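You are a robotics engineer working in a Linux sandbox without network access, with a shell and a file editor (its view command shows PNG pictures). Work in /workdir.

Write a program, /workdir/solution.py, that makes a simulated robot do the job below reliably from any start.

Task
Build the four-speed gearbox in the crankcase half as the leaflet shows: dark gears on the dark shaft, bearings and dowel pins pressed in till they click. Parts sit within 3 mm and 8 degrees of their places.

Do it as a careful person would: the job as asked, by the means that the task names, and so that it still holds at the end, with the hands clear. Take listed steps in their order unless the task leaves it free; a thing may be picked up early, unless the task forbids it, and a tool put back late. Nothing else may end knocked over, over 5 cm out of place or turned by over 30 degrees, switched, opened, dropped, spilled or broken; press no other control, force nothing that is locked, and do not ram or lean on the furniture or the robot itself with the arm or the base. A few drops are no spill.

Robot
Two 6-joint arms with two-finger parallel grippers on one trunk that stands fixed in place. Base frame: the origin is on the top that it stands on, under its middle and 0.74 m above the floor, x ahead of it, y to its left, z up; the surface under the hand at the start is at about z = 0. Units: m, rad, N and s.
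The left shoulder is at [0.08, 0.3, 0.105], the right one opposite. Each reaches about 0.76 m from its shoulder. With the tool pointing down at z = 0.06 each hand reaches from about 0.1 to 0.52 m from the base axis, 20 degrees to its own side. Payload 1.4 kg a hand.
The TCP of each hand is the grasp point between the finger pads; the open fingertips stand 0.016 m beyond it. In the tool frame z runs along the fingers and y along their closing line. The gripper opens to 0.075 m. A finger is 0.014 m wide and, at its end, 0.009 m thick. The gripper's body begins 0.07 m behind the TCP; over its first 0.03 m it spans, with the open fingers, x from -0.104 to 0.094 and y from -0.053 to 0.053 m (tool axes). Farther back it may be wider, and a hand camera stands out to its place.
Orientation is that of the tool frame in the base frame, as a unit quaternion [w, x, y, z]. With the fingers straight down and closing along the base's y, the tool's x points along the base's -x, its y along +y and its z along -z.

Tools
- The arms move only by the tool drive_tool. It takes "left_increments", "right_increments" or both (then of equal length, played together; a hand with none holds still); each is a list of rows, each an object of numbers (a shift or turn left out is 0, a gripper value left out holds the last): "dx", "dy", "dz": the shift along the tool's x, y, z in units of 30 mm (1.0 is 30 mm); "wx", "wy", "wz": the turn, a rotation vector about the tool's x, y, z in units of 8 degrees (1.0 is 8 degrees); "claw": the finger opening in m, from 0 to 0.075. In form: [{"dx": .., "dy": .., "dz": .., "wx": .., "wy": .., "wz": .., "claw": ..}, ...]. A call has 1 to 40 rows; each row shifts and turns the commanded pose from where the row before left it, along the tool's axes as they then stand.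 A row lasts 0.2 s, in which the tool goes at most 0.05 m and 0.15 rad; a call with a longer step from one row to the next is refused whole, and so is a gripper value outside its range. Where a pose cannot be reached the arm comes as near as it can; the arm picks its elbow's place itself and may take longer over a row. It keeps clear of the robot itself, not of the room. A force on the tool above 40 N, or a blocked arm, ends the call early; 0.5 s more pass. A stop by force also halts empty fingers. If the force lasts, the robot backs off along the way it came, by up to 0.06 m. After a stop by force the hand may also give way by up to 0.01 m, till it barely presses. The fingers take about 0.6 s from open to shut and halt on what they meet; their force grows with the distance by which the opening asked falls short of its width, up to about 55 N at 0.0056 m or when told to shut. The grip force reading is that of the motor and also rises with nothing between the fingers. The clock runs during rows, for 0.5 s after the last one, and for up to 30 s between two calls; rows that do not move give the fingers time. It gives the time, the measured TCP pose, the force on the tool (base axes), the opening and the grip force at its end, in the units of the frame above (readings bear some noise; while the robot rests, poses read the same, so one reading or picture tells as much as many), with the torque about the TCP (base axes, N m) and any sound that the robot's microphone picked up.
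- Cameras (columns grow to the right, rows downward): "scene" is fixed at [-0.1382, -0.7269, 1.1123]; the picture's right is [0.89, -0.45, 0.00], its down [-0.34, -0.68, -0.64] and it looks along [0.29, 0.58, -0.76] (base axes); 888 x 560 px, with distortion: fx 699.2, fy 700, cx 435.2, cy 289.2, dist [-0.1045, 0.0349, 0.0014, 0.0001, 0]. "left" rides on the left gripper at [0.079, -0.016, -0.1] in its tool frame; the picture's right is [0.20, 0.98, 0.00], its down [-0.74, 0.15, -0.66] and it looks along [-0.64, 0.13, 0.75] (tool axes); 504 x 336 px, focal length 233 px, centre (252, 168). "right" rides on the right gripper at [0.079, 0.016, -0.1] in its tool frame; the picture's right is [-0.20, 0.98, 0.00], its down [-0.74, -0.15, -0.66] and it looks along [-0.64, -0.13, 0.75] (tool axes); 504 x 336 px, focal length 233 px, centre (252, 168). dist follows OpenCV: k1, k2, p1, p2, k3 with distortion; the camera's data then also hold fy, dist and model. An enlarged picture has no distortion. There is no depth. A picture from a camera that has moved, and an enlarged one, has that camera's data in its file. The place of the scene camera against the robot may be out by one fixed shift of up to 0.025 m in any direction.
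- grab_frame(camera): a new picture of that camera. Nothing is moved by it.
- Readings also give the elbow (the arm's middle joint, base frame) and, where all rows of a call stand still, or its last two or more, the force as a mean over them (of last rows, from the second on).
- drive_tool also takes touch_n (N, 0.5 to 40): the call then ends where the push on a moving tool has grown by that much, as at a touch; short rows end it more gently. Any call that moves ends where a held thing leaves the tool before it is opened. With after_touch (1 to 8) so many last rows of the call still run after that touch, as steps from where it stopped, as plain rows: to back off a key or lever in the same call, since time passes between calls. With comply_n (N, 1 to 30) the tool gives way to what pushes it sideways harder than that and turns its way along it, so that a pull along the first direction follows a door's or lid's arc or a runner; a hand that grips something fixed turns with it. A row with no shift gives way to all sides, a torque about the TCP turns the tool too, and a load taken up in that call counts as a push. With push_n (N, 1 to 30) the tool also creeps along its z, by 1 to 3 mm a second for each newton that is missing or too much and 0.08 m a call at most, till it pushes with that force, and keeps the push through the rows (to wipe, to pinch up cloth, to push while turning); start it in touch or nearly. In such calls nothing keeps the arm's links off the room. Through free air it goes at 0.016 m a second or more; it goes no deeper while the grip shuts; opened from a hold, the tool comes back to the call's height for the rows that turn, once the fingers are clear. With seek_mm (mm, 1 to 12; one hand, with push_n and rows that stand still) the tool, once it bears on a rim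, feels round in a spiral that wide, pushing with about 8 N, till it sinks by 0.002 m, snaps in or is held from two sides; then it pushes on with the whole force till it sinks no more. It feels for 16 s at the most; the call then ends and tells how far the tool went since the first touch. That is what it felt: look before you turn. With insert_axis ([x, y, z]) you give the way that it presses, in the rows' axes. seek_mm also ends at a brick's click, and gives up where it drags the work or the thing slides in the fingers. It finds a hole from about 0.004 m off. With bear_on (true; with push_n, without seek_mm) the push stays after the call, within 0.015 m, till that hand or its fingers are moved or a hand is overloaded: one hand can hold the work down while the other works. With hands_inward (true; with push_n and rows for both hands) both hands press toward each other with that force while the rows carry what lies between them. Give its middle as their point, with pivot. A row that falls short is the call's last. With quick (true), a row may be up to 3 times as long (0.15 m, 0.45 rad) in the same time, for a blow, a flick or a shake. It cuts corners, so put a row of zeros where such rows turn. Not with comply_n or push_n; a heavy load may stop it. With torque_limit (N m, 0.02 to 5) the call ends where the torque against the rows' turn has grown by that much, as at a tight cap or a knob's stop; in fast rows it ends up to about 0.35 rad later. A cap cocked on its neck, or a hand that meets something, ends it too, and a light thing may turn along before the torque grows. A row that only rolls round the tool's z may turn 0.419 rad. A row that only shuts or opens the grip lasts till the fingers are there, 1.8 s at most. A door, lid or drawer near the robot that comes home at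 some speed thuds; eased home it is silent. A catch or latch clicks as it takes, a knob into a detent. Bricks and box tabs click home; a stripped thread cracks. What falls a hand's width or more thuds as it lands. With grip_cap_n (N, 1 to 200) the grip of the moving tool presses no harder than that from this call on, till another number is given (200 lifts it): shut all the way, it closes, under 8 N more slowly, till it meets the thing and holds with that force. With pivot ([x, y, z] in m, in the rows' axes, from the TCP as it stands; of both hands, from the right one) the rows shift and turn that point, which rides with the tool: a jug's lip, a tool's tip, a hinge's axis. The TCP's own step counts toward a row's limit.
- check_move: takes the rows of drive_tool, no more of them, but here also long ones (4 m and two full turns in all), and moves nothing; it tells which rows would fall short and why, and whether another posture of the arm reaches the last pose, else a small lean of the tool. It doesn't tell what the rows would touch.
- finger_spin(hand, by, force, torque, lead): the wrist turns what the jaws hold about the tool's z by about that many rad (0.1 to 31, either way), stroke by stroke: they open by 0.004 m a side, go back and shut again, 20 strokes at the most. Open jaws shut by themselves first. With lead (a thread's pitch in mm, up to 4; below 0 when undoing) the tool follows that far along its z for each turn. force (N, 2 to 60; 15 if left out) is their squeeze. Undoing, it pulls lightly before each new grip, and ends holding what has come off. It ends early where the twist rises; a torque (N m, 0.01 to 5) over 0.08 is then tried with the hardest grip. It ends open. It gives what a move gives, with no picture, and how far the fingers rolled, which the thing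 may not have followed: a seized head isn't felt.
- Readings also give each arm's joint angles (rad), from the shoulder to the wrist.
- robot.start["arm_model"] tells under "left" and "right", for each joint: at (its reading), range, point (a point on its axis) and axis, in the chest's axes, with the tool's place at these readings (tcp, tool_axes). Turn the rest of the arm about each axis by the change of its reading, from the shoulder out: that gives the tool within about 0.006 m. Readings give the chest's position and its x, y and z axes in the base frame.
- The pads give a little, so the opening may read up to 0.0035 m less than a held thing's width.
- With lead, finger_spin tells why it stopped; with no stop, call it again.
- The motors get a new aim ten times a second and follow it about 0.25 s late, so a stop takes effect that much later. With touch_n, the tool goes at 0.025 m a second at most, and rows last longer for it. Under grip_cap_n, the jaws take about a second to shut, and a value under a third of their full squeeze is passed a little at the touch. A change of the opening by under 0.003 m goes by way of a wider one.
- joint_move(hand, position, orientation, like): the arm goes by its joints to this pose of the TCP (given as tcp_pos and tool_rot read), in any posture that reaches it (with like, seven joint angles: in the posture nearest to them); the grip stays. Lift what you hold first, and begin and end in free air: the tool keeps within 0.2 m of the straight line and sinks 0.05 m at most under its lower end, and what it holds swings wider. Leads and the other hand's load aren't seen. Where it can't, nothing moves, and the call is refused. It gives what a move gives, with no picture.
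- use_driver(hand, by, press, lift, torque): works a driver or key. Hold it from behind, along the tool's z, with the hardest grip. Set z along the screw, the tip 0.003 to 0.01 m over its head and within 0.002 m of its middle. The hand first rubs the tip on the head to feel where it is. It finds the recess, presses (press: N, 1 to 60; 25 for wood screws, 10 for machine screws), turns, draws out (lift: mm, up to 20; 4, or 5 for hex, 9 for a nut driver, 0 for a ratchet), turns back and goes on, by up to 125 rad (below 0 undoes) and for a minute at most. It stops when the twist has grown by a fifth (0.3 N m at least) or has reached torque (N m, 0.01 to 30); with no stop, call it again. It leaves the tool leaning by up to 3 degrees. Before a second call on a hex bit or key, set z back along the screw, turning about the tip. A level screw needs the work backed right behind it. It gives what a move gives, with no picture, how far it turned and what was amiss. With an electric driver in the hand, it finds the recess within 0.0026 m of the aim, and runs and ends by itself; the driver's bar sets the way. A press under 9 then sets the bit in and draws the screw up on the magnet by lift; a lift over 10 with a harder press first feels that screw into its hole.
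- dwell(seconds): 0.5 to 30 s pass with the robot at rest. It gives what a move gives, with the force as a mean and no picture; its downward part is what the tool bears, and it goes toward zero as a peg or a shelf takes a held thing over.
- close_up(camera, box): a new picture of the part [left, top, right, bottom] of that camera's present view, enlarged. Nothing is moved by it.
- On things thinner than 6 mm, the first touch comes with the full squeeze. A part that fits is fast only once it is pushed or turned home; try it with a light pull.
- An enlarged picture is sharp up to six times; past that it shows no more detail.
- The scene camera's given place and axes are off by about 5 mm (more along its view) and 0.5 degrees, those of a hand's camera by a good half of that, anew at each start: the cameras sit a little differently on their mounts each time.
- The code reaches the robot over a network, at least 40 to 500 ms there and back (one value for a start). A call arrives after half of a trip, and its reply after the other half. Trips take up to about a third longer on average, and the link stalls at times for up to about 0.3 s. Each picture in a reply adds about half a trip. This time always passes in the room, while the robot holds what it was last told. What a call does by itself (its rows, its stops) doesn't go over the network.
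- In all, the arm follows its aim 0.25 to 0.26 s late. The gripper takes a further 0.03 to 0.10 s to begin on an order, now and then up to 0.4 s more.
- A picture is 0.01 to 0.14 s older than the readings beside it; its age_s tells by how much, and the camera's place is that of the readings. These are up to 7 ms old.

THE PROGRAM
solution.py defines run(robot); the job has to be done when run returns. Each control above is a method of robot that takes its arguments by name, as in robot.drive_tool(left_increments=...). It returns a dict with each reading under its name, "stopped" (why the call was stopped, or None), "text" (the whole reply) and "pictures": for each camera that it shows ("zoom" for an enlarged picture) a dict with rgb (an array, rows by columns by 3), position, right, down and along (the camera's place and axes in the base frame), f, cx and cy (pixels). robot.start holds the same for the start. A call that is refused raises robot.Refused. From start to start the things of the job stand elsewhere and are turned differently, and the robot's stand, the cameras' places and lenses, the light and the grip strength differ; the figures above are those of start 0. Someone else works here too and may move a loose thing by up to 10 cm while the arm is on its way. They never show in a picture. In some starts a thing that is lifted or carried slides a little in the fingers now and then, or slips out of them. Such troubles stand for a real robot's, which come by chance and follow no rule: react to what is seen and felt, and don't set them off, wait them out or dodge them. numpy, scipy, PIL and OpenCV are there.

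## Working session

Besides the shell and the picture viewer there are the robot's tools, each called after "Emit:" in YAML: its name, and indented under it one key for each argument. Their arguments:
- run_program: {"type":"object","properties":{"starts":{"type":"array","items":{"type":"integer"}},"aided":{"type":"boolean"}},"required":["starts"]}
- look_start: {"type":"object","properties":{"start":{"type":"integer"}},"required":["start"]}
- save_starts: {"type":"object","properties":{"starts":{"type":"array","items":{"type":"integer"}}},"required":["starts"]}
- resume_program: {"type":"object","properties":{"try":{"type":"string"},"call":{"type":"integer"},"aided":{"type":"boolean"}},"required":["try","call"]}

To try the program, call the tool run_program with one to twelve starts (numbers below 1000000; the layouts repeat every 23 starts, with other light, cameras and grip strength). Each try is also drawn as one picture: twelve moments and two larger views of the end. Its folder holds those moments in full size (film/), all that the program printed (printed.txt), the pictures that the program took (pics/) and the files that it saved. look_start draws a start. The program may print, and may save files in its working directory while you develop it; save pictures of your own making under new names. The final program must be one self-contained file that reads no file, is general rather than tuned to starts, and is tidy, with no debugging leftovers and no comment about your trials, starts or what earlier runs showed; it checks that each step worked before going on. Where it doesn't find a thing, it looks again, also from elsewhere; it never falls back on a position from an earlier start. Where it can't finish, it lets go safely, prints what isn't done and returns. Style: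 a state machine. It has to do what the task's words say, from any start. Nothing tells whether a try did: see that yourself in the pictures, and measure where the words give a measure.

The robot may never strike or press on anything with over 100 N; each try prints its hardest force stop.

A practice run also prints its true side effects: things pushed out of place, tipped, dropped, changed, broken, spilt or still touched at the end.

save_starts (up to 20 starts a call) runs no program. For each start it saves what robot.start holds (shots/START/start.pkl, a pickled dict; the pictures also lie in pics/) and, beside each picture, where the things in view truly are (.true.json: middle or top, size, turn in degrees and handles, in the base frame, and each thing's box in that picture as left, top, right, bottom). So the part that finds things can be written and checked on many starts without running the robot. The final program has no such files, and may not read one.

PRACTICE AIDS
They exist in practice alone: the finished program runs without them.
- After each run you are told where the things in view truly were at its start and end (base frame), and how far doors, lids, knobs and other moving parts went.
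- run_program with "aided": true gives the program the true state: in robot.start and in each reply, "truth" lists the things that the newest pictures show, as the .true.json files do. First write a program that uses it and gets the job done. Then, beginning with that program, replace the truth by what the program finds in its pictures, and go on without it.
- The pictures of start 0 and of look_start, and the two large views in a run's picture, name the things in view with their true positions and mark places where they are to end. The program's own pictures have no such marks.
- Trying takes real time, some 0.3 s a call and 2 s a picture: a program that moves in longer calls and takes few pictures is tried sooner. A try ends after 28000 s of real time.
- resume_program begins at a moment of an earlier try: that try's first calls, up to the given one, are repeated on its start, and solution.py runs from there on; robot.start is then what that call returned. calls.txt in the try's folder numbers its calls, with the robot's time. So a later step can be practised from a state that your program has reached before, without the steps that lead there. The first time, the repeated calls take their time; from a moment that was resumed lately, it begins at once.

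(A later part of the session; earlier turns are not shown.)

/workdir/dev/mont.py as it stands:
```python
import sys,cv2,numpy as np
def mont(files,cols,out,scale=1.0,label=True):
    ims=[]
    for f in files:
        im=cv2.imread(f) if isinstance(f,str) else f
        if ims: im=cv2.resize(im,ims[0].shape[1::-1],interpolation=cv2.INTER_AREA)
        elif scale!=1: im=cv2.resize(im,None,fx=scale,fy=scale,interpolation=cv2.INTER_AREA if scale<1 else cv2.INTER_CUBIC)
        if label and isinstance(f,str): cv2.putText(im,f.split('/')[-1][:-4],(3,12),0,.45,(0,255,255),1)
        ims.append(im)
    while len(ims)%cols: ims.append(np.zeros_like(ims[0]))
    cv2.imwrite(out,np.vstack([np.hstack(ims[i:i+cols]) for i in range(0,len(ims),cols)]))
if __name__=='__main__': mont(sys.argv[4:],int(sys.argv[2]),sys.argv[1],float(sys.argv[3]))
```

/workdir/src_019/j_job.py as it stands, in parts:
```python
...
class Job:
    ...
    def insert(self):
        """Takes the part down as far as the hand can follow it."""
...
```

```bash
cd /workdir; cat src/e_arm.py
```

```text
# ---------------------------------------------------------------- the robot

DOWN = about(1, np.pi)
JOINT_LOW = np.array([-2.583, -1.535, 0.035, -1.535, 0.035, -2.059])
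JOINT_HIGH = np.array([3.019, 2.059, 3.054, 1.535, 3.106, 2.059])
UPPER_ARM, FOREARM, WRIST, TOOL = 0.264, np.array([0.245, 0, 0.06]), 0.074, np.array([0.044, 0, 0.1662])
WIDEST = 0.075
TIP_BACK, TIP_FRONT, TIP = -6.5 * MM, 5.3 * MM, 16.7 * MM


def shoulder(side):
    return np.array([0.06, 0.3 * side, 0.105])


def links(side, joints):
    """The frames of the upper arm, the forearm, the wrist and the tool."""
    q = np.moveaxis(joints, -1, 0)
    upper = pose(shoulder(side)) @ about(2, -side * q[0]) @ pose([0.02, 0, 0]) @ about(1, q[1])
    fore = upper @ pose(UPPER_ARM * UP) @ about(1, q[2] - np.pi / 2)
    wrist = fore @ pose(FOREARM) @ about(1, q[3] - np.pi / 2) @ pose(-WRIST * UP)
    return upper, fore, wrist, wrist @ about(0, side * (q[4] - np.pi / 2)) @ about(2, side * q[5]) @ DOWN @ pose(TOOL)


def solve(side, frames):
    """The joint angles for these tool frames; not a number where they are out of reach."""
    x, y, z = np.moveaxis(apply(frames, -TOOL) - shoulder(side), -1, 0)
    yaw = np.arctan2(y, x)
    hand = about(2, -yaw) @ frames @ DOWN
    pitch = np.arctan2(hand[..., 0, 2], hand[..., 2, 2])
    out, up, reach = np.hypot(x, y) - 0.02 + WRIST * np.sin(pitch), z + WRIST * np.cos(pitch), np.linalg.norm(FOREARM)
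    cosine = (out ** 2 + up ** 2 - UPPER_ARM ** 2 - reach ** 2) / (2 * UPPER_ARM * reach)
    bend = np.arccos(np.where(np.abs(cosine) <= 1, cosine, np.nan))
    lift = np.arctan2(out, up) - np.arctan2(reach * np.sin(bend), UPPER_ARM + reach * cosine)
    elbow = bend + np.arctan2(FOREARM[2], FOREARM[0])
    return np.stack([-side * yaw, lift, elbow, pitch + np.pi - lift - elbow,
                     np.pi / 2 - side * np.arcsin(np.clip(hand[..., 1, 2], -1, 1)),
                     side * np.arctan2(hand[..., 1, 0], hand[..., 1, 1])], -1)


def joint_room(joints):
    """How far a posture is from the nearest joint limit or from the stretched elbow."""
    room = np.minimum(joints - JOINT_LOW, JOINT_HIGH - joints).min(-1)
    return np.nan_to_num(np.minimum(room, 0.5 * (joints[..., 2] - 0.45)), nan=-1.0)


class Fingers:
    """The two fingers as the hand camera sees them, in the tool frame."""
    SECTIONS = [(15.3, -5.5, 3.3), (-12, -31, 8), (-45, -75, 22), (-61, -95, 25)]
    middle = np.zeros(3)
    grain, teeth = 0.5 * MM, 0

    def __init__(self, opening):
        self.half = opening / 2 / MM
        self.pieces = [Convex([(x, side * (self.half + y), z) for z, back, thick in pair
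                               for x in (back, 5) for y in (0, thick)])
                       for side in (-1, 1) for pair in zip(self.SECTIONS, self.SECTIONS[1:])]

    def edges(self, eye):
        curves = []
        for side in (-1, 1):
            lines = [[(4.7, 3.3, 13.8), (4.7, 8.0, -12), (4.7, 22.1, -45.2)], [(5, 1, 15.3), (5, 2.4, 15.3)]]
            if side * eye[1] < (self.half - 2) * MM:
                lines += [[(3.5, 0, 14.5), (-4.5, 0, 14.5)], [(-9.9, 0, 11.8), (-42, 1.4, -25.2)]]
            if abs(eye[1] - side * self.half * MM) > 2 * MM:
                lines.append([(4.7, 0, 13.8), (4.7, 2.3, -35.2)])
            curves += [polyline((np.array(line) + [0, self.half, 0]) * [MM, side * MM, MM], 1.2 * MM) for line in lines]
        return joined(curves)

    def hides(self, points, eye, margin):
        return np.any([piece.hides(points, eye, margin) for piece in self.pieces], 0)


class Calibration:
    """Learns from things seen with the hand camera how far the arm truly is from its readings.

    Its values are the joints' offsets and gains, the wrist's sag, the stand's pose and a local rest at the tool."""
    REST = np.array([0, 0.4, 1.3, 1.4, np.pi / 2, 0])
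    LOCAL = np.r_[[1.0 * MM] * 3, [0.3 * DEG] * 3]
    SPREAD = np.r_[np.array([0.6, 0.5, 0.5, 2.5, 1.8, 2.5] + [0.5] * 6 + [1.0]) * DEG,
                   np.array([18, 18, 4]) * MM, np.array([0.4, 0.7, 0.4]) * DEG, LOCAL]

    def __init__(self, side):
        self.side, self.values, self.covariance = side, np.zeros(len(self.SPREAD)), np.diag(self.SPREAD ** 2)
        self.learnt_at = None

    def offsets(self, joints, values):
        offsets = values[:6] + values[6:12] * np.sin(joints - self.REST)
        offsets[..., 3] += values[12] * np.sin(joints[..., 1:4].sum(-1))
        return offsets

    def stand(self, values):
        return nudged(pose(shoulder(self.side)), values[13:19]) @ pose(-shoulder(self.side))

    def tool(self, joints, values=None):
        joints, values = np.asarray(joints), self.values if values is None else values
        return nudged(self.stand(values) @ links(self.side, joints + self.offsets(joints, values))[-1], values[19:])

    def joints(self, frames):
        local = nudged(np.eye(4), self.values[19:])
        true = solve(self.side, inverse(self.stand(self.values)) @ frames @ inverse(local))
        return true - self.offsets(true - self.offsets(true, self.values), self.values)

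    def learn(self, joints, seen, expected, noise):
        """A Kalman update: the thing with this pose in the tool frame stands at expected."""
        def miss(values):
            return twist_between(expected, self.tool(joints, values) @ seen)
        if self.learnt_at is not None:
            kept = np.r_[np.ones(19), np.full(6, 0.95 * np.exp(-np.linalg.norm(joints - self.learnt_at) / 0.25))]
            self.values = self.values * kept
            self.covariance = self.covariance * np.outer(kept, kept) + np.diag((1 - kept ** 2) * self.SPREAD ** 2)
        values = self.values
        for _ in range(2):
            slope = np.stack([(miss(values + 1e-6 * step) - miss(values)) / 1e-6 for step in np.eye(len(values))], 1)
            surprise = miss(values) + slope @ (self.values - values)
            total = slope @ self.covariance @ slope.T + noise
            excess = max(0.0, surprise @ np.linalg.solve(total, surprise) / 12 - 1)
            covariance = self.covariance + np.diag(np.r_[np.zeros(19), excess * self.LOCAL ** 2])
            gain = covariance @ slope.T @ np.linalg.inv(slope @ covariance @ slope.T + noise)
            values = self.values - gain @ surprise
        self.values, self.covariance, self.learnt_at = values, covariance - gain @ slope @ covariance, joints


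class Interrupted(Exception):
    """A move ended early."""


def row(twist):
    return dict(zip(("dx", "dy", "dz", "wx", "wy", "wz"), map(float, twist / np.repeat([0.03, 8 * DEG], 3))))


class Arm:
    """One arm with its gripper and camera. Frames are in the bench frame, as calibrated so far.

    A joint moves only once its aim leads it by more than a dead band, whose middle and width are learnt on the way;
    at the shoulder both grow with the arm's reach."""
    STIFFNESS = np.array([80, 80, 80, 40, 15, 15.0])
    LEVERS = np.array([0.4, 0.35, 0.35, 0.24, 0.17, 0.05])
    PROBES = 1e-6 * np.vstack([np.zeros(6), np.eye(6)])
    SHOULDER, FINE = 1, [1, 3, 4]

    def __init__(self, robot, name):
        self.robot, self.name, self.side = robot, name, 1 if name == "left" else -1
        self.calibration = Calibration(self.side)
        self.clicked = self.popped = False
        self.load, self.friction = 0.0, 2.5
        self.note(robot.start)
        self.commanded = self.reading
        self.sag, self.band = np.array([0, -4, -3, 0, 0, 0]) * 1e-3, np.array([5, 19, 15, 14, 11, 10]) * 1e-3
        self.lens = View(robot.start["pictures"][name])
        self.stated_mount = inverse(self.commanded) @ self.lens.pose
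        self.mount = self.stated_mount

    def note(self, reply):
        w, x, y, z = reply[self.name + "_tool_rot"]
        tool = pose(reply[self.name + "_tcp_pos"], Rotation.from_quat([x, y, z, w]).as_matrix())
        self.posture = list(map(float, reply[self.name + "_joint angles"]))
        self.joints = np.nanmean([solve(self.side, tool), np.delete(self.posture, 2)], 0)
        self.opening = reply[self.name + "_gripper_width"]
        self.force = np.array(reply.get(self.name + "_mean force") or reply[self.name + "_wrist_force"])
        heard = str(reply.get("heard"))
        self.clicked = self.clicked or "snap" in heard or "click" in heard
        self.popped = self.popped or "pop" in heard

    @property
    def reading(self):
        return links(self.side, self.joints)[-1]

    @property
    def tool(self):
        return self.calibration.tool(self.joints)

    @property
    def aim(self):
        return solve(self.side, self.commanded)

    @property
    def foot(self):
        return self.calibration.stand(self.calibration.values) @ pose(shoulder(self.side))

    def joints_for(self, frames):
        return self.calibration.joints(frames)

    def slopes(self, point):
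        """How a point of the tool moves with each joint."""
        places = apply(self.calibration.tool(self.joints + self.PROBES), point)
        return (places[1:] - places[0]) / 1e-6

    def strain(self, joints):
        """By how much each joint's sag and dead band are scaled in a posture."""
        reach = np.linalg.norm((links(self.side, joints)[2][:3, 3] - shoulder(self.side))[:2])
        return np.where(np.arange(6) == self.SHOULDER, max(reach / 0.33, 0.45), 1.0)

    def balanced(self, joints):
        """The aim that holds a posture against sag and load, in the middle of the dead bands."""
        heights = links(self.side, joints + self.PROBES)[-1][:, 2, 3]
        return joints + self.sag * self.strain(joints) + self.load * (heights[1:] - heights[0]) / 1e-6 / self.STIFFNESS

    def anchor(self):
        """Makes the present pose the commanded one, which the robot changes untold where it stops or falls short."""
        reading = self.reading
        x, y, z, w = Rotation.from_matrix(reading[:3, :3]).as_quat().tolist()
        with suppress(self.robot.Refused):
            self.note(self.robot.joint_move(hand=self.name, position=reading[:3, 3].tolist(), orientation=[w, x, y, z],
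                                            like=self.posture))
            self.commanded = reading

    def reaches(self, frame):
        """Asks the robot whether it would go straight to a frame."""
        twist = twist_between(self.commanded, links(self.side, self.joints_for(frame))[-1])
        return "fall short" not in self.robot.check_move(**{self.name + "_increments": [row(twist)]})["text"]

    def send(self, rows):
        reply = self.robot.drive_tool(**{self.name + "_increments": rows})
        self.note(reply)
        if reply["stopped"]:
            self.commanded = self.reading
            raise Interrupted(reply["stopped"])

    def command(self, aims, opening=None, rest=1):
        """Takes the commanded pose through these joint postures, in steps as fine as the robot takes them."""
        rows, commanded = [], self.commanded
        for end in links(self.side, np.array(aims))[-1]:
            twist = twist_between(commanded, end)
            count = int(max(np.linalg.norm(twist[:3]) / 0.049, np.linalg.norm(twist[3:]) / 0.148)) + 1
            for station in between(commanded, end, np.arange(1, count + 1) / count):
                step = twist_between(commanded, station).round(4)
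                commanded = nudged(commanded, step)
                rows.append((row(step), commanded))
        rows += [({}, commanded) for _ in range(rest)]
        if opening is not None:
            rows[0][0]["claw"] = float(min(opening, WIDEST))
        for first in range(0, len(rows), 40):
            batch = rows[first:first + 40]
            try:
                self.send([increments for increments, _ in batch])
            except self.robot.Refused as refusal:
                raise Interrupted(str(refusal)) from refusal
            self.commanded = batch[-1][1]

    def follow(self, path, opening=None, rest=1, free=True, leading=None):
        """Drives through postures, leading each joint by its dead band; free tells that nothing should be touched."""
        start = last = self.joints
        if leading is None:
            leading = np.clip((self.aim - self.balanced(start)) / (self.band * self.strain(start)), -1, 1)
        aims, turn = [], start
        for joints in path:
            turn = np.where((joints - last) * (last - turn) < 0, last, turn)
            leading = np.clip(leading + (joints - last) * self.LEVERS / (0.3 * MM), -1, 1)
            aims.append(self.balanced(joints) + self.band * self.strain(joints) * leading)
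            last = joints
        self.command(aims, opening, rest)
        if self_room(self.side, np.array(aims), hand_balls(self.side, self.opening)).min() < 4 * MM:
            self.anchor()
        if free:
            self.check_free(last)
            surprise = np.clip((last - self.joints) / self.strain(last), -0.008, 0.008) * (np.abs(leading) == 1)
            telling = ((self.joints - turn) * leading > 0.004) | (surprise * leading > 0.003)
            self.sag = np.clip(self.sag + 0.25 * surprise * telling, -0.025, 0.025)
            self.band = np.clip(self.band + 0.12 * surprise * leading * telling, 0.002, 0.035)

    def check_free(self, goal):
        """Makes sure that the tool has reached a posture and feels no more than the usual friction."""
        force, limit = np.linalg.norm(self.force), 5 + 3.5 * self.friction
        self.friction += 0.1 * (min(force, limit) - self.friction)
        if force > limit or np.linalg.norm((links(self.side, goal)[-1] - self.reading)[:3, 3]) > 0.025:
            raise Interrupted("something holds the hand back")

    def line(self, goal, stride=0.01, **options):
        """Moves the tool straight to a frame."""
        twist = twist_between(self.tool, goal)
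        count = int(max(np.linalg.norm(twist[:3]), 0.2 * np.linalg.norm(twist[3:])) / stride) + 1
        path = self.joints_for(between(self.tool, goal, np.arange(1, count + 1) / count))
        if np.isnan(path).any() or joint_room(path[-1]) < -0.1:
            raise Interrupted("out of reach")
        self.follow(np.clip(path, JOINT_LOW + 0.02, JOINT_HIGH - 0.02), **options)

    def nudge(self, change, rows=1, free=True):
        """Turns some joints, while friction holds the others still."""
        self.follow(self.joints + np.outer(np.arange(1, rows + 1) / rows, change), free=free, leading=np.sign(change))

    def fine_change(self, point, target):
        """The turns of shoulder and wrist that bring a point of the tool to a target, and how far each moves it."""
        slopes, change = self.slopes(point), np.zeros(6)
        change[self.FINE] = np.linalg.solve(slopes[self.FINE].T, target - apply(self.tool, point))
        return change, np.abs(change) * np.linalg.norm(slopes, axis=1)

    def centre(self, point, target, height, tolerance, tries=7, free=True):
        """Brings a point of the tool to a height over a target, so that the shoulder alone would take it there."""
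        for _ in range(tries):
            change, ways = self.fine_change(point, target)
            lift = self.slopes(point)[self.SHOULDER, 2]
            change[self.SHOULDER] += height / lift
            ways[self.SHOULDER] = abs(change[self.SHOULDER] * lift)
            amiss = ways > np.where(np.arange(6) == self.SHOULDER, tolerance[1], tolerance[0])
            if not amiss.any():
                return True
            self.nudge(change * amiss, free=free)
        return False

    def lower(self, point, height, free=False):
        """Takes a point of the tool down or up to a height with the shoulder alone, which keeps it over its place."""
        way = height - apply(self.tool, point)[2]
        change = np.eye(6)[self.SHOULDER] * way / self.slopes(point)[self.SHOULDER, 2]
        self.nudge(change, int(abs(way) / (2.5 * MM)) + 1, free)

    def bear(self, newtons):
        """Stretches the soft joints so that the fingertips press straight down with this force."""
        change = self.slopes(TIP * UP) @ (self.force - newtons * UP) / self.STIFFNESS
        self.command(self.aim + np.outer([0.33, 0.67, 1], change))

    def ease(self):
        """Takes back what the arm presses with."""
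        for _ in range(3):
            self.command([self.balanced(self.joints)], rest=0)
            if np.linalg.norm(self.force) < 6:
                break

    def press(self):
        """Presses down ever harder till something clicks; tells whether it did."""
        for newtons in (10, 16, 22, 27):
            if not self.clicked:
                self.bear(newtons)
        self.ease()
        return self.clicked

    def grip(self, opening):
        self.send([{"claw": float(min(opening, WIDEST))}])

    def look(self, points=None):
        """A picture from the resting hand's camera, enlarged round these points if they are given."""
        for _ in range(2):
            self.lens.pose = self.tool @ self.mount
            view = take_picture(self.robot, self.name, self.lens, points)
            drift = twist_between(self.reading @ self.stated_mount, view.pose)
            if np.linalg.norm(drift[:3]) < 1.8 * MM:
                break
            self.send([{}])
        self.stated_mount = nudged(self.stated_mount, 0.2 * np.clip(drift, -1.8 * MM, 1.8 * MM))
        self.joints = solve(self.side, view.pose @ inverse(self.stated_mount))
        view.pose, view.blockers = self.tool @ self.mount, [(Fingers(self.opening), self.tool)]
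        return view

    def find_fingers(self):
        """Measures where the camera truly sits from the outline of the fingers."""
        for view in (self.lens, self.look()):
            view.pose, view.blockers = self.mount, []
            fit = locate(view, Fingers(self.opening), np.eye(4), [4 * MM] * 3 + [0.3 * DEG] * 3, 8 * MM)
            if fit.quality > 0.55:
                self.mount = inverse(fit.frame) @ self.mount
                return

    def learn(self, view, fit, expected, doubt):
        """Improves the calibration by a fit of a thing known to be at expected, give or take doubt along and about
        the bench's axes. The view and the fit move along."""
        before, axes = self.tool, np.kron(np.eye(2), expected[:3, :3])
        noise = np.linalg.inv(fit.information + np.diag([1e3] * 3 + [1.0] * 3)) + axes.T @ np.diag(np.square(doubt)) @ axes
        self.calibration.learn(self.joints, inverse(before) @ fit.frame, expected, noise)
        change = self.tool @ inverse(before)
        fit.frame = change @ fit.frame
        view.pose, view.blockers[0] = change @ view.pose, (Fingers(self.opening), self.tool)


def take_picture(robot, camera, whole, points):
    """The camera's picture, enlarged as far as these points allow; whole is a full view from the same place."""
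    if points is not None:
        pixels = np.clip(whole.project(np.asarray(points)), 0, whole.size)
        low, high = pixels.min(0), pixels.max(0)
        share = max(((high - low) / whole.size).max(), 1 / 6)
        if share < 0.9:
            corner = np.clip((low + high - share * whole.size) / 2, 0, (1 - share) * whole.size)
            box = [int(round(value)) for value in (*corner, *(corner + share * whole.size))]
            return View(robot.close_up(camera=camera, box=box)["pictures"]["zoom"])
    return View(robot.grab_frame(camera=camera)["pictures"][camera])
```

```bash
cd /workdir; cat dev/ov.py; sed -n 1,40p dev/common.py | head -60; cd dev; python3 ov.py 020_start19 735 740 751 762 774 789
```

```text
import sys,glob,cv2
sys.path.insert(0,'/workdir/dev')
from mont import mont
run=sys.argv[1];ims=[]
for c in sys.argv[2:]:
    f=sorted(glob.glob(f'/workdir/runs/{run}/ov/{int(c):04d}_*.jpg'))
    if f:
        im=cv2.resize(cv2.imread(f[0]),(600,400));cv2.putText(im,c,(3,14),0,.5,(0,255,0),1);ims.append(im)
mont(ims,min(3,len(ims)),'/workdir/dev/a.png')
import sys,pickle,json,glob,time
sys.path.insert(0,'/workdir/dev')
for _f in sorted(glob.glob('/workdir/src/*.py')): exec(compile(open(_f).read(),_f,'exec'))
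np.set_printoptions(precision=2,suppress=True,linewidth=170)
from mont import mont
def loadp(path):
    j=json.load(open(path+'.json'));j['rgb']=cv2.imread(path+'.png')[...,::-1].copy();return j
def loadv(path): return View(loadp(path))
def draw(v,F,P,up=1,col=(255,0,255),im=None):
    if im is None: im=cv2.resize(np.clip(v.rgb[...,::-1],0,255).astype(np.uint8),None,fx=up,fy=up,interpolation=cv2.INTER_CUBIC)
    for u in (v.project(apply(F,P))+.5)*up-.5:
        if abs(u).max()<5000: cv2.circle(im,(int(u[0]*8),int(u[1]*8)),6,col,-1,cv2.LINE_AA,3)
    return im
TRUE={'shaft bearing':'bearing','dark main shaft':'main shaft','bright counter shaft':'counter shaft','kick starter shaft':'kick shaft','white-ringed bright gear':'white bright gear',
'red-ringed bright gear':'red bright gear','red-ringed dark gear':'red dark gear','yellow-ringed bright gear':'yellow bright gear','yellow-ringed dark gear':'yellow dark gear',
'blue-ringed bright gear':'blue bright gear','blue-ringed dark gear':'blue dark gear','spacer ring':'spacer ring','bronze bush':'bronze bush','shift drum':'shift drum','dowel pin':'dowel pin'}
def mm(v): return np.round(np.asarray(v)*1000,1)
```

View /workdir/dev/a.png

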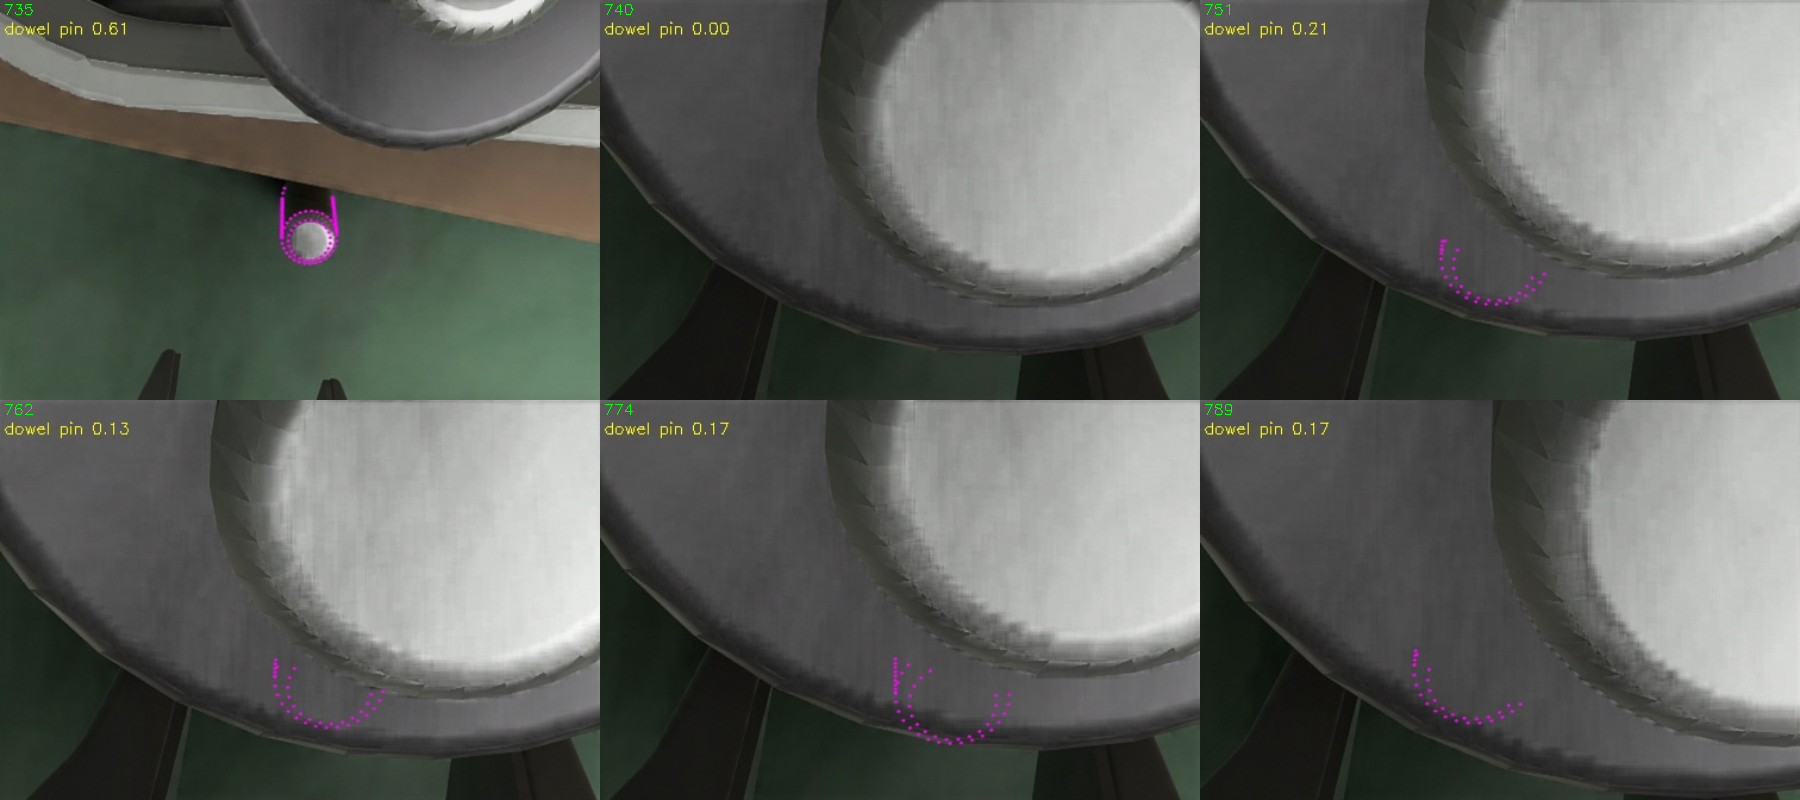

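```bash
cd /workdir; cat src/g_choice.py src/f_planner.py
```

```text
# ---------------------------------------------------------------- choosing how to handle a part

TILTS = np.array([-46, -40, -34, -28, -22, -16, -10, -5, 0, 5, 10, 15, 20, 25, 30, 34, 38, 42, 47, 52, 58]) * DEG
SPINS = np.arange(-180, 180, 12) * DEG
PICK_PLAY, RELEASE_PLAY, MARGIN = 7 * MM, 4 * MM, 2.2 * MM
LOOK_RISE, HOVER = 22 * MM, 5.5 * MM
AWKWARD, HOPELESS = 9.0, 60.0


def fingertips_at(point, tilt):
    """The tool frame that is tilted from straight down and has the lowest edge of its fingertips level with a point."""
    across = (-0.5 + 6 * np.sin(tilt)) * MM
    corner = max((TIP_BACK - across) * np.sin(tilt), (TIP_FRONT - across) * np.sin(tilt))
    return pose(point + corner * UP) @ about(1, -tilt) @ DOWN @ pose([-across, 0, -TIP])


def holds_of(part):
    """The poses in the tool frame that the part can have when it is gripped as it rests."""
    kind = part.kind
    if part.standing:
        return np.array([inverse(fingertips_at(kind.grip * UP, tilt)) for tilt in TILTS])
    lying = about(1, lean(part.frame)) if part.propped else kind.lying
    point = apply(lying, max(kind.grip + 2 * MM, kind.shape.height / 2) * UP)
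    point[2] = point[2] - 4 * MM if part.propped else max(point[2] - 9 * MM, 2.4 * MM)
    return np.array([inverse(pose(point) @ about(2, turn) @ fingertips_at(np.zeros(3), tilt)) @ lying
                     for turn in (0, np.pi) for tilt in TILTS[TILTS > -30 * DEG]])


def pressing_holds(kind):
    """The same for a part whose top the lowest edge of the fingertips touches."""
    edges = np.interp(TILTS, [-4 * DEG, 4 * DEG], [TIP_BACK, TIP_FRONT])
    return np.array([inverse(pose(kind.shape.height * UP) @ about(1, -tilt) @ DOWN @ pose([-edge, 0, -TIP]))
                     for tilt, edge in zip(TILTS, edges)])


def pick_rise(part):
    """How far above its grip the hand stops to look at a part."""
    return (part.shape.height - part.kind.grip if part.standing else 2 * part.shape.radius) + LOOK_RISE


def pick_opening(kind):
    return min(kind.width + 2 * PICK_PLAY, WIDEST)


@dataclass
class Rating:
    """For each hold and each spin of a part: its frame, the cost, and how far above that frame the hand must stop."""
    frames: np.ndarray
    cost: np.ndarray
    short: np.ndarray


def rate(hand, seat, holds, opening, rise, sights, allowed, without=None):
    """Rates the ways of holding a part at its seat. The hand may stop short of it by what is allowed, must be free to
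    rise, and should see the sights."""
    seats = seat @ about(2, SPINS if stands(seat) else np.array([0, np.pi]))
    frames = seats @ inverse(holds)[:, None]
    joints, above_joints = hand.joints_for(frames), hand.joints_for(raised(frames, rise))
    room = np.minimum(joint_room(joints), joint_room(above_joints))
    for barred in hand.barred:
        room[np.linalg.norm((frames - barred)[..., :3, :] * [1, 1, 1, 20], axis=(-1, -2)) < 0.6] = -1
    cost, short = np.full(room.shape, np.inf), np.zeros(room.shape)
    columns, balls = near(hand.bench.columns(without), seat[None, :3, 3], 0.22), hand_balls(hand.side, opening)
    blockers = [(shape, inverse(frame)) for shape, frame in hand.bench.blockers(without)
                if np.linalg.norm(frame[:2, 3] - seat[:2, 3]) < 0.15]
    for index in zip(*np.nonzero(room > 0.03)):
        beside, above = gaps(columns, moved_balls(frames[index], balls))
        stops = [max(0.0, np.where(beside < margin, MARGIN - above, 0).max()) for margin in (MARGIN, 0.0)]
        spare = self_room(hand.side, np.array([joints[index], above_joints[index]]), balls).min()
        if stops[1] > allowed or spare < -8 * MM:
            continue
        tight = stops[0] > allowed
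        short[index] = stops[int(tight)]
        crowding = np.exp(-clearances(columns, beside, above + short[index]) / (6 * MM)).sum()
        camera = raised(frames[index], rise) @ hand.mount
        bearings = apply(inverse(camera), sights)
        hidden = np.any([(np.abs(bearings[:, :2]) > bearings[:, 2:] * [1.0, 0.68]).any(1)] + [
            shape.hides(apply(back, sights), apply(back, camera[:3, 3]), -MM) for shape, back in blockers], 0)
        cramped = 5 * np.exp(-spare / (6 * MM)) + np.exp((joints[index][0] - 1.3) / 0.09)
        twisted = (joints[index][5] / 2.5) ** 2 + (joints[index][4] - np.pi / 2) ** 2
        cost[index] = (3 * crowding + 10 * tight + 3 * short[index] / allowed + 4 * hidden.mean() + cramped + twisted
                       + 2 * np.exp(-room[index] / 0.06))
    return Rating(seats, cost, short)


def rate_loose(hand, part, holds, without, allowed=1.5 * MM):
    """Rates picking a part from where it rests on the bench, or setting it down there."""
    sights = apply(part.frame, circle(part.shape.drums[0][0], part.shape.height, np.inf)[0])
    allowed += 2.5 * MM * part.propped
    return rate(hand, part.seat, holds, pick_opening(part.kind), pick_rise(part), sights, allowed, without)


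def rate_step(hand, step, holds, slack=0.0):
    """Rates putting a part into its place in the case."""
    mouth = apply(CASE.spot(step.hole, step.entry), circle(8 * MM, 0, np.inf)[0])
    sights = apply(hand.bench.case, np.vstack([mouth, CASE.rim[0][::20]]))
    return rate(hand, hand.bench.case @ step.spot, holds, KINDS[step.kind].width + 2 * RELEASE_PLAY,
                step.depth + LOOK_RISE, sights, step.leeway + slack)


@dataclass
class Plan:
    """Which hand takes which part, how the part is spun and held there, and the stop on the bench if it needs one."""
    hand: Arm
    part: Part
    spin: np.ndarray
    hold: np.ndarray
    cost: float
    stop: Part = None

    @property
    def pick(self):
        return self.part.seat @ self.spin @ inverse(self.hold)


def combine(hand, part, holds, pick, put, final):
    """The cheapest plan that picks and puts with one and the same hold; the final put wants the hand near upright."""
    tilts = np.arctan2(-holds[:, 0, 2], -holds[:, 2, 2])
    awkward = ((tilts - 8 * DEG) / (18 * DEG)) ** 2 + final * (tilts / (30 * DEG)) ** 6
    costs = pick.cost.min(1) + put.cost.min(1) + part.standing * awkward
    best = np.argmin(costs)
    return Plan(hand, part, inverse(part.seat) @ pick.frames[np.argmin(pick.cost[best])], holds[best], costs[best])


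def stops_for(bench, part):
    """The part as it could be set down on free places between the arms; a lying one also turned in steps."""
    case = bench.case[:3, 3]
    places = grid((0.18, case[1] - 0.35), (0.44, case[1] + 0.35))[::4, ::4].reshape(-1, 3)
    reach = np.array([np.linalg.norm(places - arm.foot[:3, 3], axis=1) for arm in bench.arms])
    span = part.shape.radius if part.standing else part.shape.height / 2
    costs = reach.max(0) + (reach.min(0) < 0.19) + np.exp((span - bench.room(places, part)) / 0.02)
    stops = []
    for _ in range(3):
        place = places[np.argmin(costs)]
        costs = np.where(np.linalg.norm(places - place, axis=1) < 0.05, np.inf, costs)
        stops.append(Part(part.name, pose(place), part.evidence))
        if not part.standing:
            stops += [Part(part.name, pose(place) @ turn @ part.kind.lying, part.evidence)
                      for turn in about(2, np.arange(0, 360, 30) * DEG)]
    return stops


def drop_allowed(part):
    """From how high a part may be let go on the bench."""
    return 0.025 if part.standing and not part.kind.tall else 2.5 * MM


def plan_step(bench, step, parts, current):
    """The best way to bring one of these parts to its place, if need be by way of a stop on the bench."""
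    puts = {}

    def direct(hand, part, without):
        holds = holds_of(part)
        key = hand, holds.tobytes()
        if key not in puts:
            puts[key] = rate_step(hand, step, holds)
        return combine(hand, part, holds, rate_loose(hand, part, holds, without), puts[key], True)
    plans = [direct(hand, part, part) for hand in bench.arms for part in parts]
    for part in parts if min(plan.cost for plan in plans) > AWKWARD else []:
        holds = holds_of(part)
        picks = {hand: rate_loose(hand, part, holds, part) for hand in bench.arms}
        for stop in stops_for(bench, part):
            onward = min(direct(hand, stop, part).cost for hand in bench.arms)
            for hand, pick in picks.items():
                plan = combine(hand, part, holds, pick, rate_loose(hand, stop, holds, part, drop_allowed(stop)), False)
                plan.cost, plan.stop = 0.6 * plan.cost + onward + 3, stop
                plans.append(plan)
    return min(plans, key=lambda plan: plan.cost + 0.5 * (plan.hand is not current))
# ---------------------------------------------------------------- room to move

def column(frame, top, radius=0.0, half=(0.0, 0.0), slope=0.0):
    """An obstacle that rises from the bench: a rounded box in plan, whose top may slope along its x."""
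    return [*frame[:2, 3], heading(frame[:2, 0]), *half, radius, top, slope]


def gaps(columns, balls):
    """How far each ball (x, y, z, radius) is beside and above each column."""
    x, y, yaw, half_u, half_v, radius, top, slope = columns.T.astype(np.float32)
    balls = balls.astype(np.float32)[..., None]
    dx, dy = balls[..., 0, :] - x, balls[..., 1, :] - y
    u, v = dx * np.cos(yaw) + dy * np.sin(yaw), dy * np.cos(yaw) - dx * np.sin(yaw)
    beside = np.hypot(np.maximum(np.abs(u) - half_u, 0), np.maximum(np.abs(v) - half_v, 0)) - radius
    above = balls[..., 2, :] - top - slope * np.clip(u, -half_u, half_u)
    return beside - balls[..., 3, :], above - balls[..., 3, :]


def clearances(columns, beside, above):
    """The distance from each column to the nearest ball."""
    above = above / np.hypot(1, columns[:, 7]).astype(np.float32)
    return np.where(above > 0, np.hypot(np.maximum(beside, 0), above), np.maximum(beside, above)).min(-2)


def hand_balls(side, opening):
    """Balls that cover the fingers, the gripper's body and its camera, in the tool frame."""
    half, balls = opening / 2 / MM, []
    for z in (TIP / MM, 9, 2, -5, -12, -20, -28, -36, -45, -53):
        back, thick = (np.interp(z, [-61, TIP / MM], ends) for ends in ([-104, TIP_BACK / MM], [25, 7]))
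        balls += [(x, sign * (half + y), z, 0) for x in np.linspace(back, 5, int((5 - back) / 11) + 2)
                  for y in (0, thick) for sign in (-1, 1)]
    wide = max(49, half + 21)
    balls += [(x, y, -66, 5) for x in np.linspace(-99, 5, 11) for y in np.linspace(-wide, wide, 11)]
    balls += [(x, y, -85, 10) for x in (-94, -47, 0) for y in (-43, 0, 43)]
    balls += [(-44, 0, z, 32) for z in (-110, -140)] + [(-44, 0, -175, 45), (79, -16 * side, -111, 17)]
    balls += [(x, -x * side / 5, -117, 6) for x in (0, 15, 30, 45, 58)]
    return np.array(balls) * MM


def self_room(side, joints, balls):
    """How much nearer to the bases and to its own upper arm the robot would let a hand come in these postures."""
    upper, _, _, tool = links(side, joints)
    points = apply(tool, balls[:, :3])
    bases = np.maximum(np.abs(np.abs(points) - shoulder(1) * [1, 1, 0]) - [0.031, 0.088, 0.053], 0)
    beside = apply(inverse(upper), points)
    beside[..., 2] -= np.clip(beside[..., 2], 0, UPPER_ARM)
    return (np.minimum(np.linalg.norm(bases, axis=-1) - 0.01, np.linalg.norm(beside, axis=-1) - 0.044) - balls[:, 3]).min(-1)


def part_balls(shape, frame):
    balls = []
    for radius, low, high in shape.drums:
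        if high - low > 3 * radius:
            balls += [(0, 0, z, radius) for z in np.linspace(low + radius, high - radius, 6)]
        else:
            balls += [(*point, 0) for z in (low, high) for point in circle(radius, z, np.inf)[0]]
    return moved_balls(frame, np.array(balls))


def moved_balls(frames, balls):
    centres = apply(frames, balls[:, :3])
    return np.concatenate([centres, np.broadcast_to(balls[:, 3:], centres[..., :1].shape)], -1)


class Bench:
    """What is known to be on the bench."""

    def __init__(self):
        self.case = self.card = self.holder = None
        self.arms, self.loose, self.built = [], [], []

    @property
    def charted(self):
        """Whether it is known where all the long parts are."""
        known = [part.name for part in self.loose + self.built + [arm.part for arm in self.arms if arm.part]]
        return all(name in known for name, kind in KINDS.items() if kind.shape.height > 0.03)

    def columns(self, *without):
        """All obstacles, the bench itself first and then the robot's trunk and bases."""
        columns = [column(np.eye(4), 0, 5.0), column(np.eye(4), 1.0, 0.055)]
        for arm in self.arms:
            columns += [column(arm.foot, 0.2, 0.04), column(arm.foot, 0.004, 0.01, (0.014, 0.08))]
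        if self.case is None:
            return np.array(columns)
        x, y, half_x, half_y, top = np.array(Case.BOARD) * MM
        columns.append(column(self.case @ pose([x, y, 0]), top, 2 * MM, (half_x - 2 * MM, half_y - 2 * MM)))
        columns.append(column(self.case @ pose([0.012, 0.007, 0]), Case.FLOOR * MM, 0.02, (0.04, 0.064)))
        for start, end in zip(CASE.outline * MM, np.roll(CASE.outline, 1, 0) * MM):
            wall = self.case @ pose([*(start + end) / 2, 0]) @ about(2, heading(end - start))
            columns.append(column(wall, Case.RIM * MM, 3 * MM, (np.linalg.norm(end - start) / 2, 0)))
        for hole, (_, _, top, _, radius) in Case.HOLES.items():
            columns.append(column(self.case @ CASE.spot(hole, 0), top * MM, radius * MM))
        columns.append(column(self.card @ pose(CARD.middle), CARD.middle[2] + 0.01, 5 * MM,
                              (Card.DEPTH / 2 * MM, Card.WIDTH / 2 * MM), (Card.HIGH - Card.LOW) / Card.DEPTH))
        columns.append(column(self.card @ pose([Card.DEPTH * MM + 0.22, 0, 0]), 2.0, 0.2, (0, 2.0)))
        if self.holder is not None:
            columns.append(column(self.holder, 0.015, 2 * MM, (0.11, 0.045)))
        for part in self.loose + self.built:
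            if part not in without:
                for radius, low, high in part.shape.drums:
                    ends = apply(part.frame, [low * UP, high * UP])
                    run = ends[1] - ends[0]
                    columns.append(column(pose(ends.mean(0)) @ about(2, heading(run)),
                                          ends[:, 2].max() + radius * np.sin(lean(part.frame)), radius,
                                          (np.hypot(*run[:2]) / 2, 0)))
        return np.array(columns)

    def room(self, places, without=None):
        """How far each of these places is from the nearest obstacle."""
        return gaps(self.columns(without)[1:], np.c_[places, np.zeros(len(places))])[0].min(1)

    def support(self, places, radius):
        """The height of what a thing of this radius would come to rest on at each of these places."""
        beside, above = gaps(self.columns(), np.c_[places * [1, 1, 0], np.full(len(places), radius)])
        return np.where(beside < 0, -above - radius, 0).max(1)

    def gaps_round(self, part):
        """The low obstacles, and how far a part's outline and its core are beside and above them."""
        balls = np.vstack([part_balls(part.shape, part.frame), [*apply(part.frame, part.shape.middle), 8 * MM]])
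        columns = self.columns(*(other for other in self.loose if other.name == part.name))
        columns = columns[columns[:, 6] < 0.19]
        return columns, *gaps(columns, balls)

    def bears(self, part):
        """Whether a part could rest where it seems to be: neither inside of something nor in the air."""
        if part.in_holder:
            return self.holder is None or np.linalg.norm(part.place - self.holder[:3, 3]) < 0.1
        return abs(clearances(*self.gaps_round(part)).min()) < 8 * MM

    def props(self, part):
        return not part.in_holder and bool(self.gaps_round(part)[1][:, 1:].min() < MM)

    def fixed_blockers(self):
        return [(CASE, self.case), (CARD, self.card)] + [(part.shape, part.frame) for part in self.built]

    def blockers(self, without=None):
        return [(CASE, self.case)] + [(part.shape, part.frame) for part in self.loose + self.built if part is not without]


def near(columns, points, distance):
    beside, _ = gaps(columns, np.c_[points, np.zeros(len(points))])
    return columns[beside.min(0) < distance]


def clearance(bench, frames, balls, without=None):
    """For each of these tool frames, the distance from the balls to the nearest obstacle."""
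    columns = near(bench.columns(without), frames[:, :3, 3], 0.17)
    return np.array([clearances(columns, *gaps(columns, moved_balls(frame, balls))).min() for frame in frames])


# ---------------------------------------------------------------- ways through the air

def aloft(arm, frame, height, radius=1.0, pivot=np.zeros(3)):
    """The joints that bring a point of a tool frame up to a height and in to a radius. The tool is pitched outward as
    needed; near the base it swings about the wrist."""
    point = apply(frame, pivot)
    outward = (point - shoulder(arm.side)) * [1, 1, 0]
    place = point - unit(outward) * max(np.linalg.norm(outward) - radius, 0) + max(height - point[2], 0) * UP
    facing = about(2, heading(outward))
    frames = pose(place) @ facing @ about(1, -np.arange(0, 80, 2) * DEG) @ facing.T @ pose(-point) @ frame
    wrists = (apply(frames, -TOOL) - shoulder(arm.side)) @ unit(outward)
    frames[:, :3, 3] += np.outer(np.maximum(min(wrists[0], 0.2) - wrists, 0), unit(outward))
    joints = arm.joints_for(frames)
    return joints[np.argmax(np.minimum(joint_room(joints), 0.04))]


def ascent(arm, frame, height, pivot):
    """Postures that take a point of a tool frame straight up to a height."""
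    start = apply(frame, pivot)[2]
    return [aloft(arm, frame, level, pivot=pivot) for level in np.linspace(start, max(height, start), 6)[1:]]


def paced(arm, stations, strides):
    """Postures along a path, one for each row; each station has a longest stride, toward which the pace eases."""
    frames = links(arm.side, stations)[-1]
    shifts = np.linalg.norm(np.diff(frames[:, :3, 3], axis=0), axis=1)
    turns = np.linalg.norm(np.diff(frames[:, :3, :3], axis=0), axis=(1, 2)) / np.sqrt(2)
    ways = np.r_[0, np.cumsum(np.maximum(shifts, 0.31 * turns) + 1e-9)]
    fine = np.linspace(0, ways[-1], 200)
    paces = np.minimum((strides + 0.7 * np.abs(fine[:, None] - ways)).min(1), 0.036)
    rows = np.cumsum(fine[1] / paces)
    stops = np.interp(np.linspace(0, rows[-1], int(rows[-1]) + 2)[1:], rows, fine)
    return np.stack([np.interp(stops, ways, angles) for angles in stations.T], 1)


def high_way(arm, ends, goal, pivot, height, radius):
    """Postures that take a point of the tool up to a height, across within a radius and down again."""
    up, down = (ascent(arm, frame, height, pivot) for frame in ends)
    corners = [up[-1], *(aloft(arm, frame, height, radius, pivot) for frame in ends), down[-1]]
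    across = [np.linspace(start, end, count, endpoint=False)[1:]
              for start, end, count in zip(corners, corners[1:], (5, 20, 5))]
    return np.vstack([arm.joints, *up, across[0], corners[1], across[1], corners[2], across[2], *down[::-1], goal])


def skimming(bench, frames, balls, pivot):
    """How high a point of the tool must be along these frames: rising in good time, and only once."""
    levels = apply(frames, pivot)[:, 2]
    beside, above = gaps(near(bench.columns(), frames[:, :3, 3], 0.17), moved_balls(frames, balls))
    heights = levels + np.where(beside < 0.035, 0.03 - above, -1).max((1, 2))
    heights[[0, -1]] = np.maximum(heights, levels)[[0, -1]]
    return np.minimum(np.maximum.accumulate(heights), np.maximum.accumulate(heights[::-1])[::-1])


def low_ways(arm, bench, ends, goal, balls, pivot, ceiling):
    """Chains of postures that carry a part low over the bench, straight or in a bow, the lowest first."""
    straight = arm.calibration.tool(np.linspace(arm.joints, goal, 28))
    aside = np.cross(UP, ends[1, :3, 3] - ends[0, :3, 3])
    options = []
    for bow in (0, 0.15, -0.15, 0.3, -0.3):
        frames = straight.copy()
        frames[:, :3, 3] += np.outer(np.sin(np.linspace(0, np.pi, len(frames))), bow * aside)
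        heights = skimming(bench, frames, balls, pivot)
        options.append((heights.mean() + 0.05 * abs(bow), frames, np.minimum(heights, ceiling)))
    for _, frames, heights in sorted(options, key=lambda option: option[0])[:3]:
        frames = raised(frames, heights - apply(frames, pivot)[:, 2])
        across = np.array([aloft(arm, frame, 0, pivot=pivot) for frame in frames])
        if joint_room(across).min() > 0.02:
            up, down = (ascent(arm, frame, height, pivot) for frame, height in zip(ends, heights[[0, -1]]))
            steps = [np.linspace(start, end, 3)[1:] for start, end in zip(across, across[1:])]
            yield np.vstack([arm.joints, *up, *steps, *down[::-1], goal])


def ways(arm, bench, ends, goal, balls, pivot, low):
    """Ever higher ways between two tool frames; the high ones pass above all loose things, known or not."""
    points = apply(ends, pivot)
    hang = (points[:, 2] - apply(ends, balls[:, :3])[..., 2].min(1)).max()
    if np.linalg.norm((points[1] - points[0])[:2]) < 0.05:
        yield high_way(arm, ends, goal, pivot, points[:, 2].max(), 1.0)
    if low:
        yield from low_ways(arm, bench, ends, goal, balls, pivot, 0.16 + hang)
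    for height in (0.135, 0.165, 0.2):
        for radius in (1.0, 0.33):
            yield high_way(arm, ends, goal, pivot, height + hang, radius)


def route(arm, bench, goal, balls, pivot, low):
    """The path to a goal posture along the first way that is clear, or else along the clearest."""
    ends = np.array([arm.tool, arm.calibration.tool(goal)])
    best, best_slack = None, -np.inf
    for stations in ways(arm, bench, ends, goal, balls, pivot, low):
        if np.isnan(stations).any():
            continue
        frames = arm.calibration.tool(stations)
        clear = np.minimum(clearance(bench, frames, balls), self_room(arm.side, stations, balls) + 0.02)
        distances = np.linalg.norm(frames[:, None, :3, 3] - ends[:, :3, 3], axis=-1)
        slack = (clear - np.minimum((clear[[0, -1]] - 3 * MM + 0.15 * distances).min(1), 0.025)).min()
        slack = min(slack, 0.3 * (joint_room(stations[1:]).min() + 0.01))
        if slack > best_slack:
            strides = np.maximum(0.6 * clear, 8 * MM)
            strides[[0, -1]] = 8 * MM
            best, best_slack = paced(arm, stations, strides), slack
        if slack >= 0:
            break
    if best is None:
        raise Interrupted("no way there")
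    return best


def vantage(arm, point, height, turn=0.0):
    """A posture from which the hand camera overlooks the bench round a point, from a side given by turn."""
    outward = (point - shoulder(arm.side)) * [1, 1, 0]
    distance = np.linalg.norm(outward)
    place = shoulder(arm.side) * [1, 1, 0] + unit(outward) * np.clip(distance, 0.28, 0.53)
    inward = about(1, 2.2 * max(0.28 - distance, 0))
    return aloft(arm, pose(place) @ about(2, heading(outward) + turn) @ pose([-0.13, 0, 0]) @ inward @ DOWN, height)
```

```bash
cd /workdir; for s in 18 35 59; do echo == $s; grep -B4 "between the fingers" runs/020_start$s/log.txt | grep -E "fit|EXC" | cut -c1-160; done
```

```text
== 18
 632 1284.6   fit dowel pin q0.49 n120 d [-0.6 -0.2 -0.2] [-0.2  0.2  1.5] at [245.7 -47.9  -0.2] z [-0.3 -0. ]
 632 1284.6   EXC Unseen('the part between the fingers') ['grasp:2176']
 761 1800.3   fit Case q0.93 n92 d [-1.9  2.8  1.2] [ 0.1  1.5 -0.5] at [ 372.9 -386.3    1.2] z [ 1.5 -0.1]
 762 1800.3   fit dowel pin q0.03 n36 d [-1.  -2.1 -0.1] [-0.2  0.  -0. ] at [ 417.6 -456.6   53.7] z [-39.3   4.7]
 762 1800.3   EXC Unseen('the part between the fingers') ['grasp:2176']
 781 1843.3   fit Case q0.84 n113 d [-0.7  2.6 -0.7] [0.4 0.4 0.2] at [ 374.1 -386.4   -0.7] z [ 0.4 -0.4]
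 782 1843.3   fit dowel pin q0.19 n119 d [ 3.4  3.  -1.9] [ 0.4  0.2 -7.6] at [ 425.  -448.2   53. ] z [-29.1  19.6]
 782 1843.3   EXC Unseen('the part between the fingers') ['grasp:2176']
== 35
 864 1723.6   fit dowel pin q0.48 n109 d [ 0.6  0.5 -0.4] [ 0.2  0.  -3.3] at [291.2  10.9  -0.4] z [ 0.  -0.2]
 864 1723.6   EXC Unseen('the part between the fingers') ['grasp:2176']
== 59
 609 1167.1   fit dowel pin q0.40 n119 d [ 1.   0.  -0.8] [-0.   0.2  1. ] at [ 392.5 -682.8   -0.8] z [0.2 0. ]
 609 1167.1   EXC Unseen('the part between the fingers') ['grasp:2176']
 620 1190.9   fit dowel pin q0.43 n117 d [-0.5  0.7  0.6] [-0.1 -0.  -1.2] at [ 393.4 -683.6    0.6] z [-0.   0.1]
 620 1190.9   EXC Unseen('the part between the fingers') ['grasp:2176']
```

```bash
cd /workdir/dev; cat > ov2.py <<'E'
import sys,glob,cv2
sys.path.insert(0,'/workdir/dev')
from mont import mont
ims=[]
for a in sys.argv[1:]:
    run,cs=a.split(':')
    for c in cs.split(','):
        f=sorted(glob.glob(f'/workdir/runs/{run}/ov/{int(c):04d}_*.jpg'))
        if f:
            im=cv2.resize(cv2.imread(f[0]),(540,360));cv2.putText(im,run[4:]+' '+c,(3,14),0,.5,(0,255,0),1);ims.append(im)
mont(ims,min(3,len(ims)),'/workdir/dev/a.png')
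E
python3 ov2.py 020_start18:632 020_start35:864 020_start59:609,620 020_start18:762,782; cd ..; grep -h "fit dowel" runs/020_start*/log.txt | awk '{print $6}' | sort | uniq -c | awk '{printf "%s:%s ",$2,$1}'
```

```text
q0.00:1 q0.03:1 q0.13:1 q0.17:2 q0.19:1 q0.21:1 q0.23:1 q0.37:1 q0.40:1 q0.41:1 q0.43:1 q0.44:1 q0.45:2 q0.46:3 q0.47:3 q0.48:1 q0.49:1 q0.50:1 q0.51:1 q0.52:2 q0.53:5 q0.54:1 q0.56:2 q0.57:3 q0.58:4 q0.59:3 q0.60:2 q0.61:6 q0.62:4 q0.63:3 q0.64:4 q0.65:2 q0.66:6 q0.67:3 q0.68:3 q0.69:5 q0.70:2 q0.71:6 q0.72:5 q0.73:4 q0.74:7 q0.75:8 q0.76:8 q0.77:3 q0.78:3 q0.79:5 q0.80:8 q0.81:3 q0.82:1 q0.83:1 q0.84:1 q0.85:2 q0.86:1 q0.87:1 q0.88:3 q0.90:1 q0.91:2 
```

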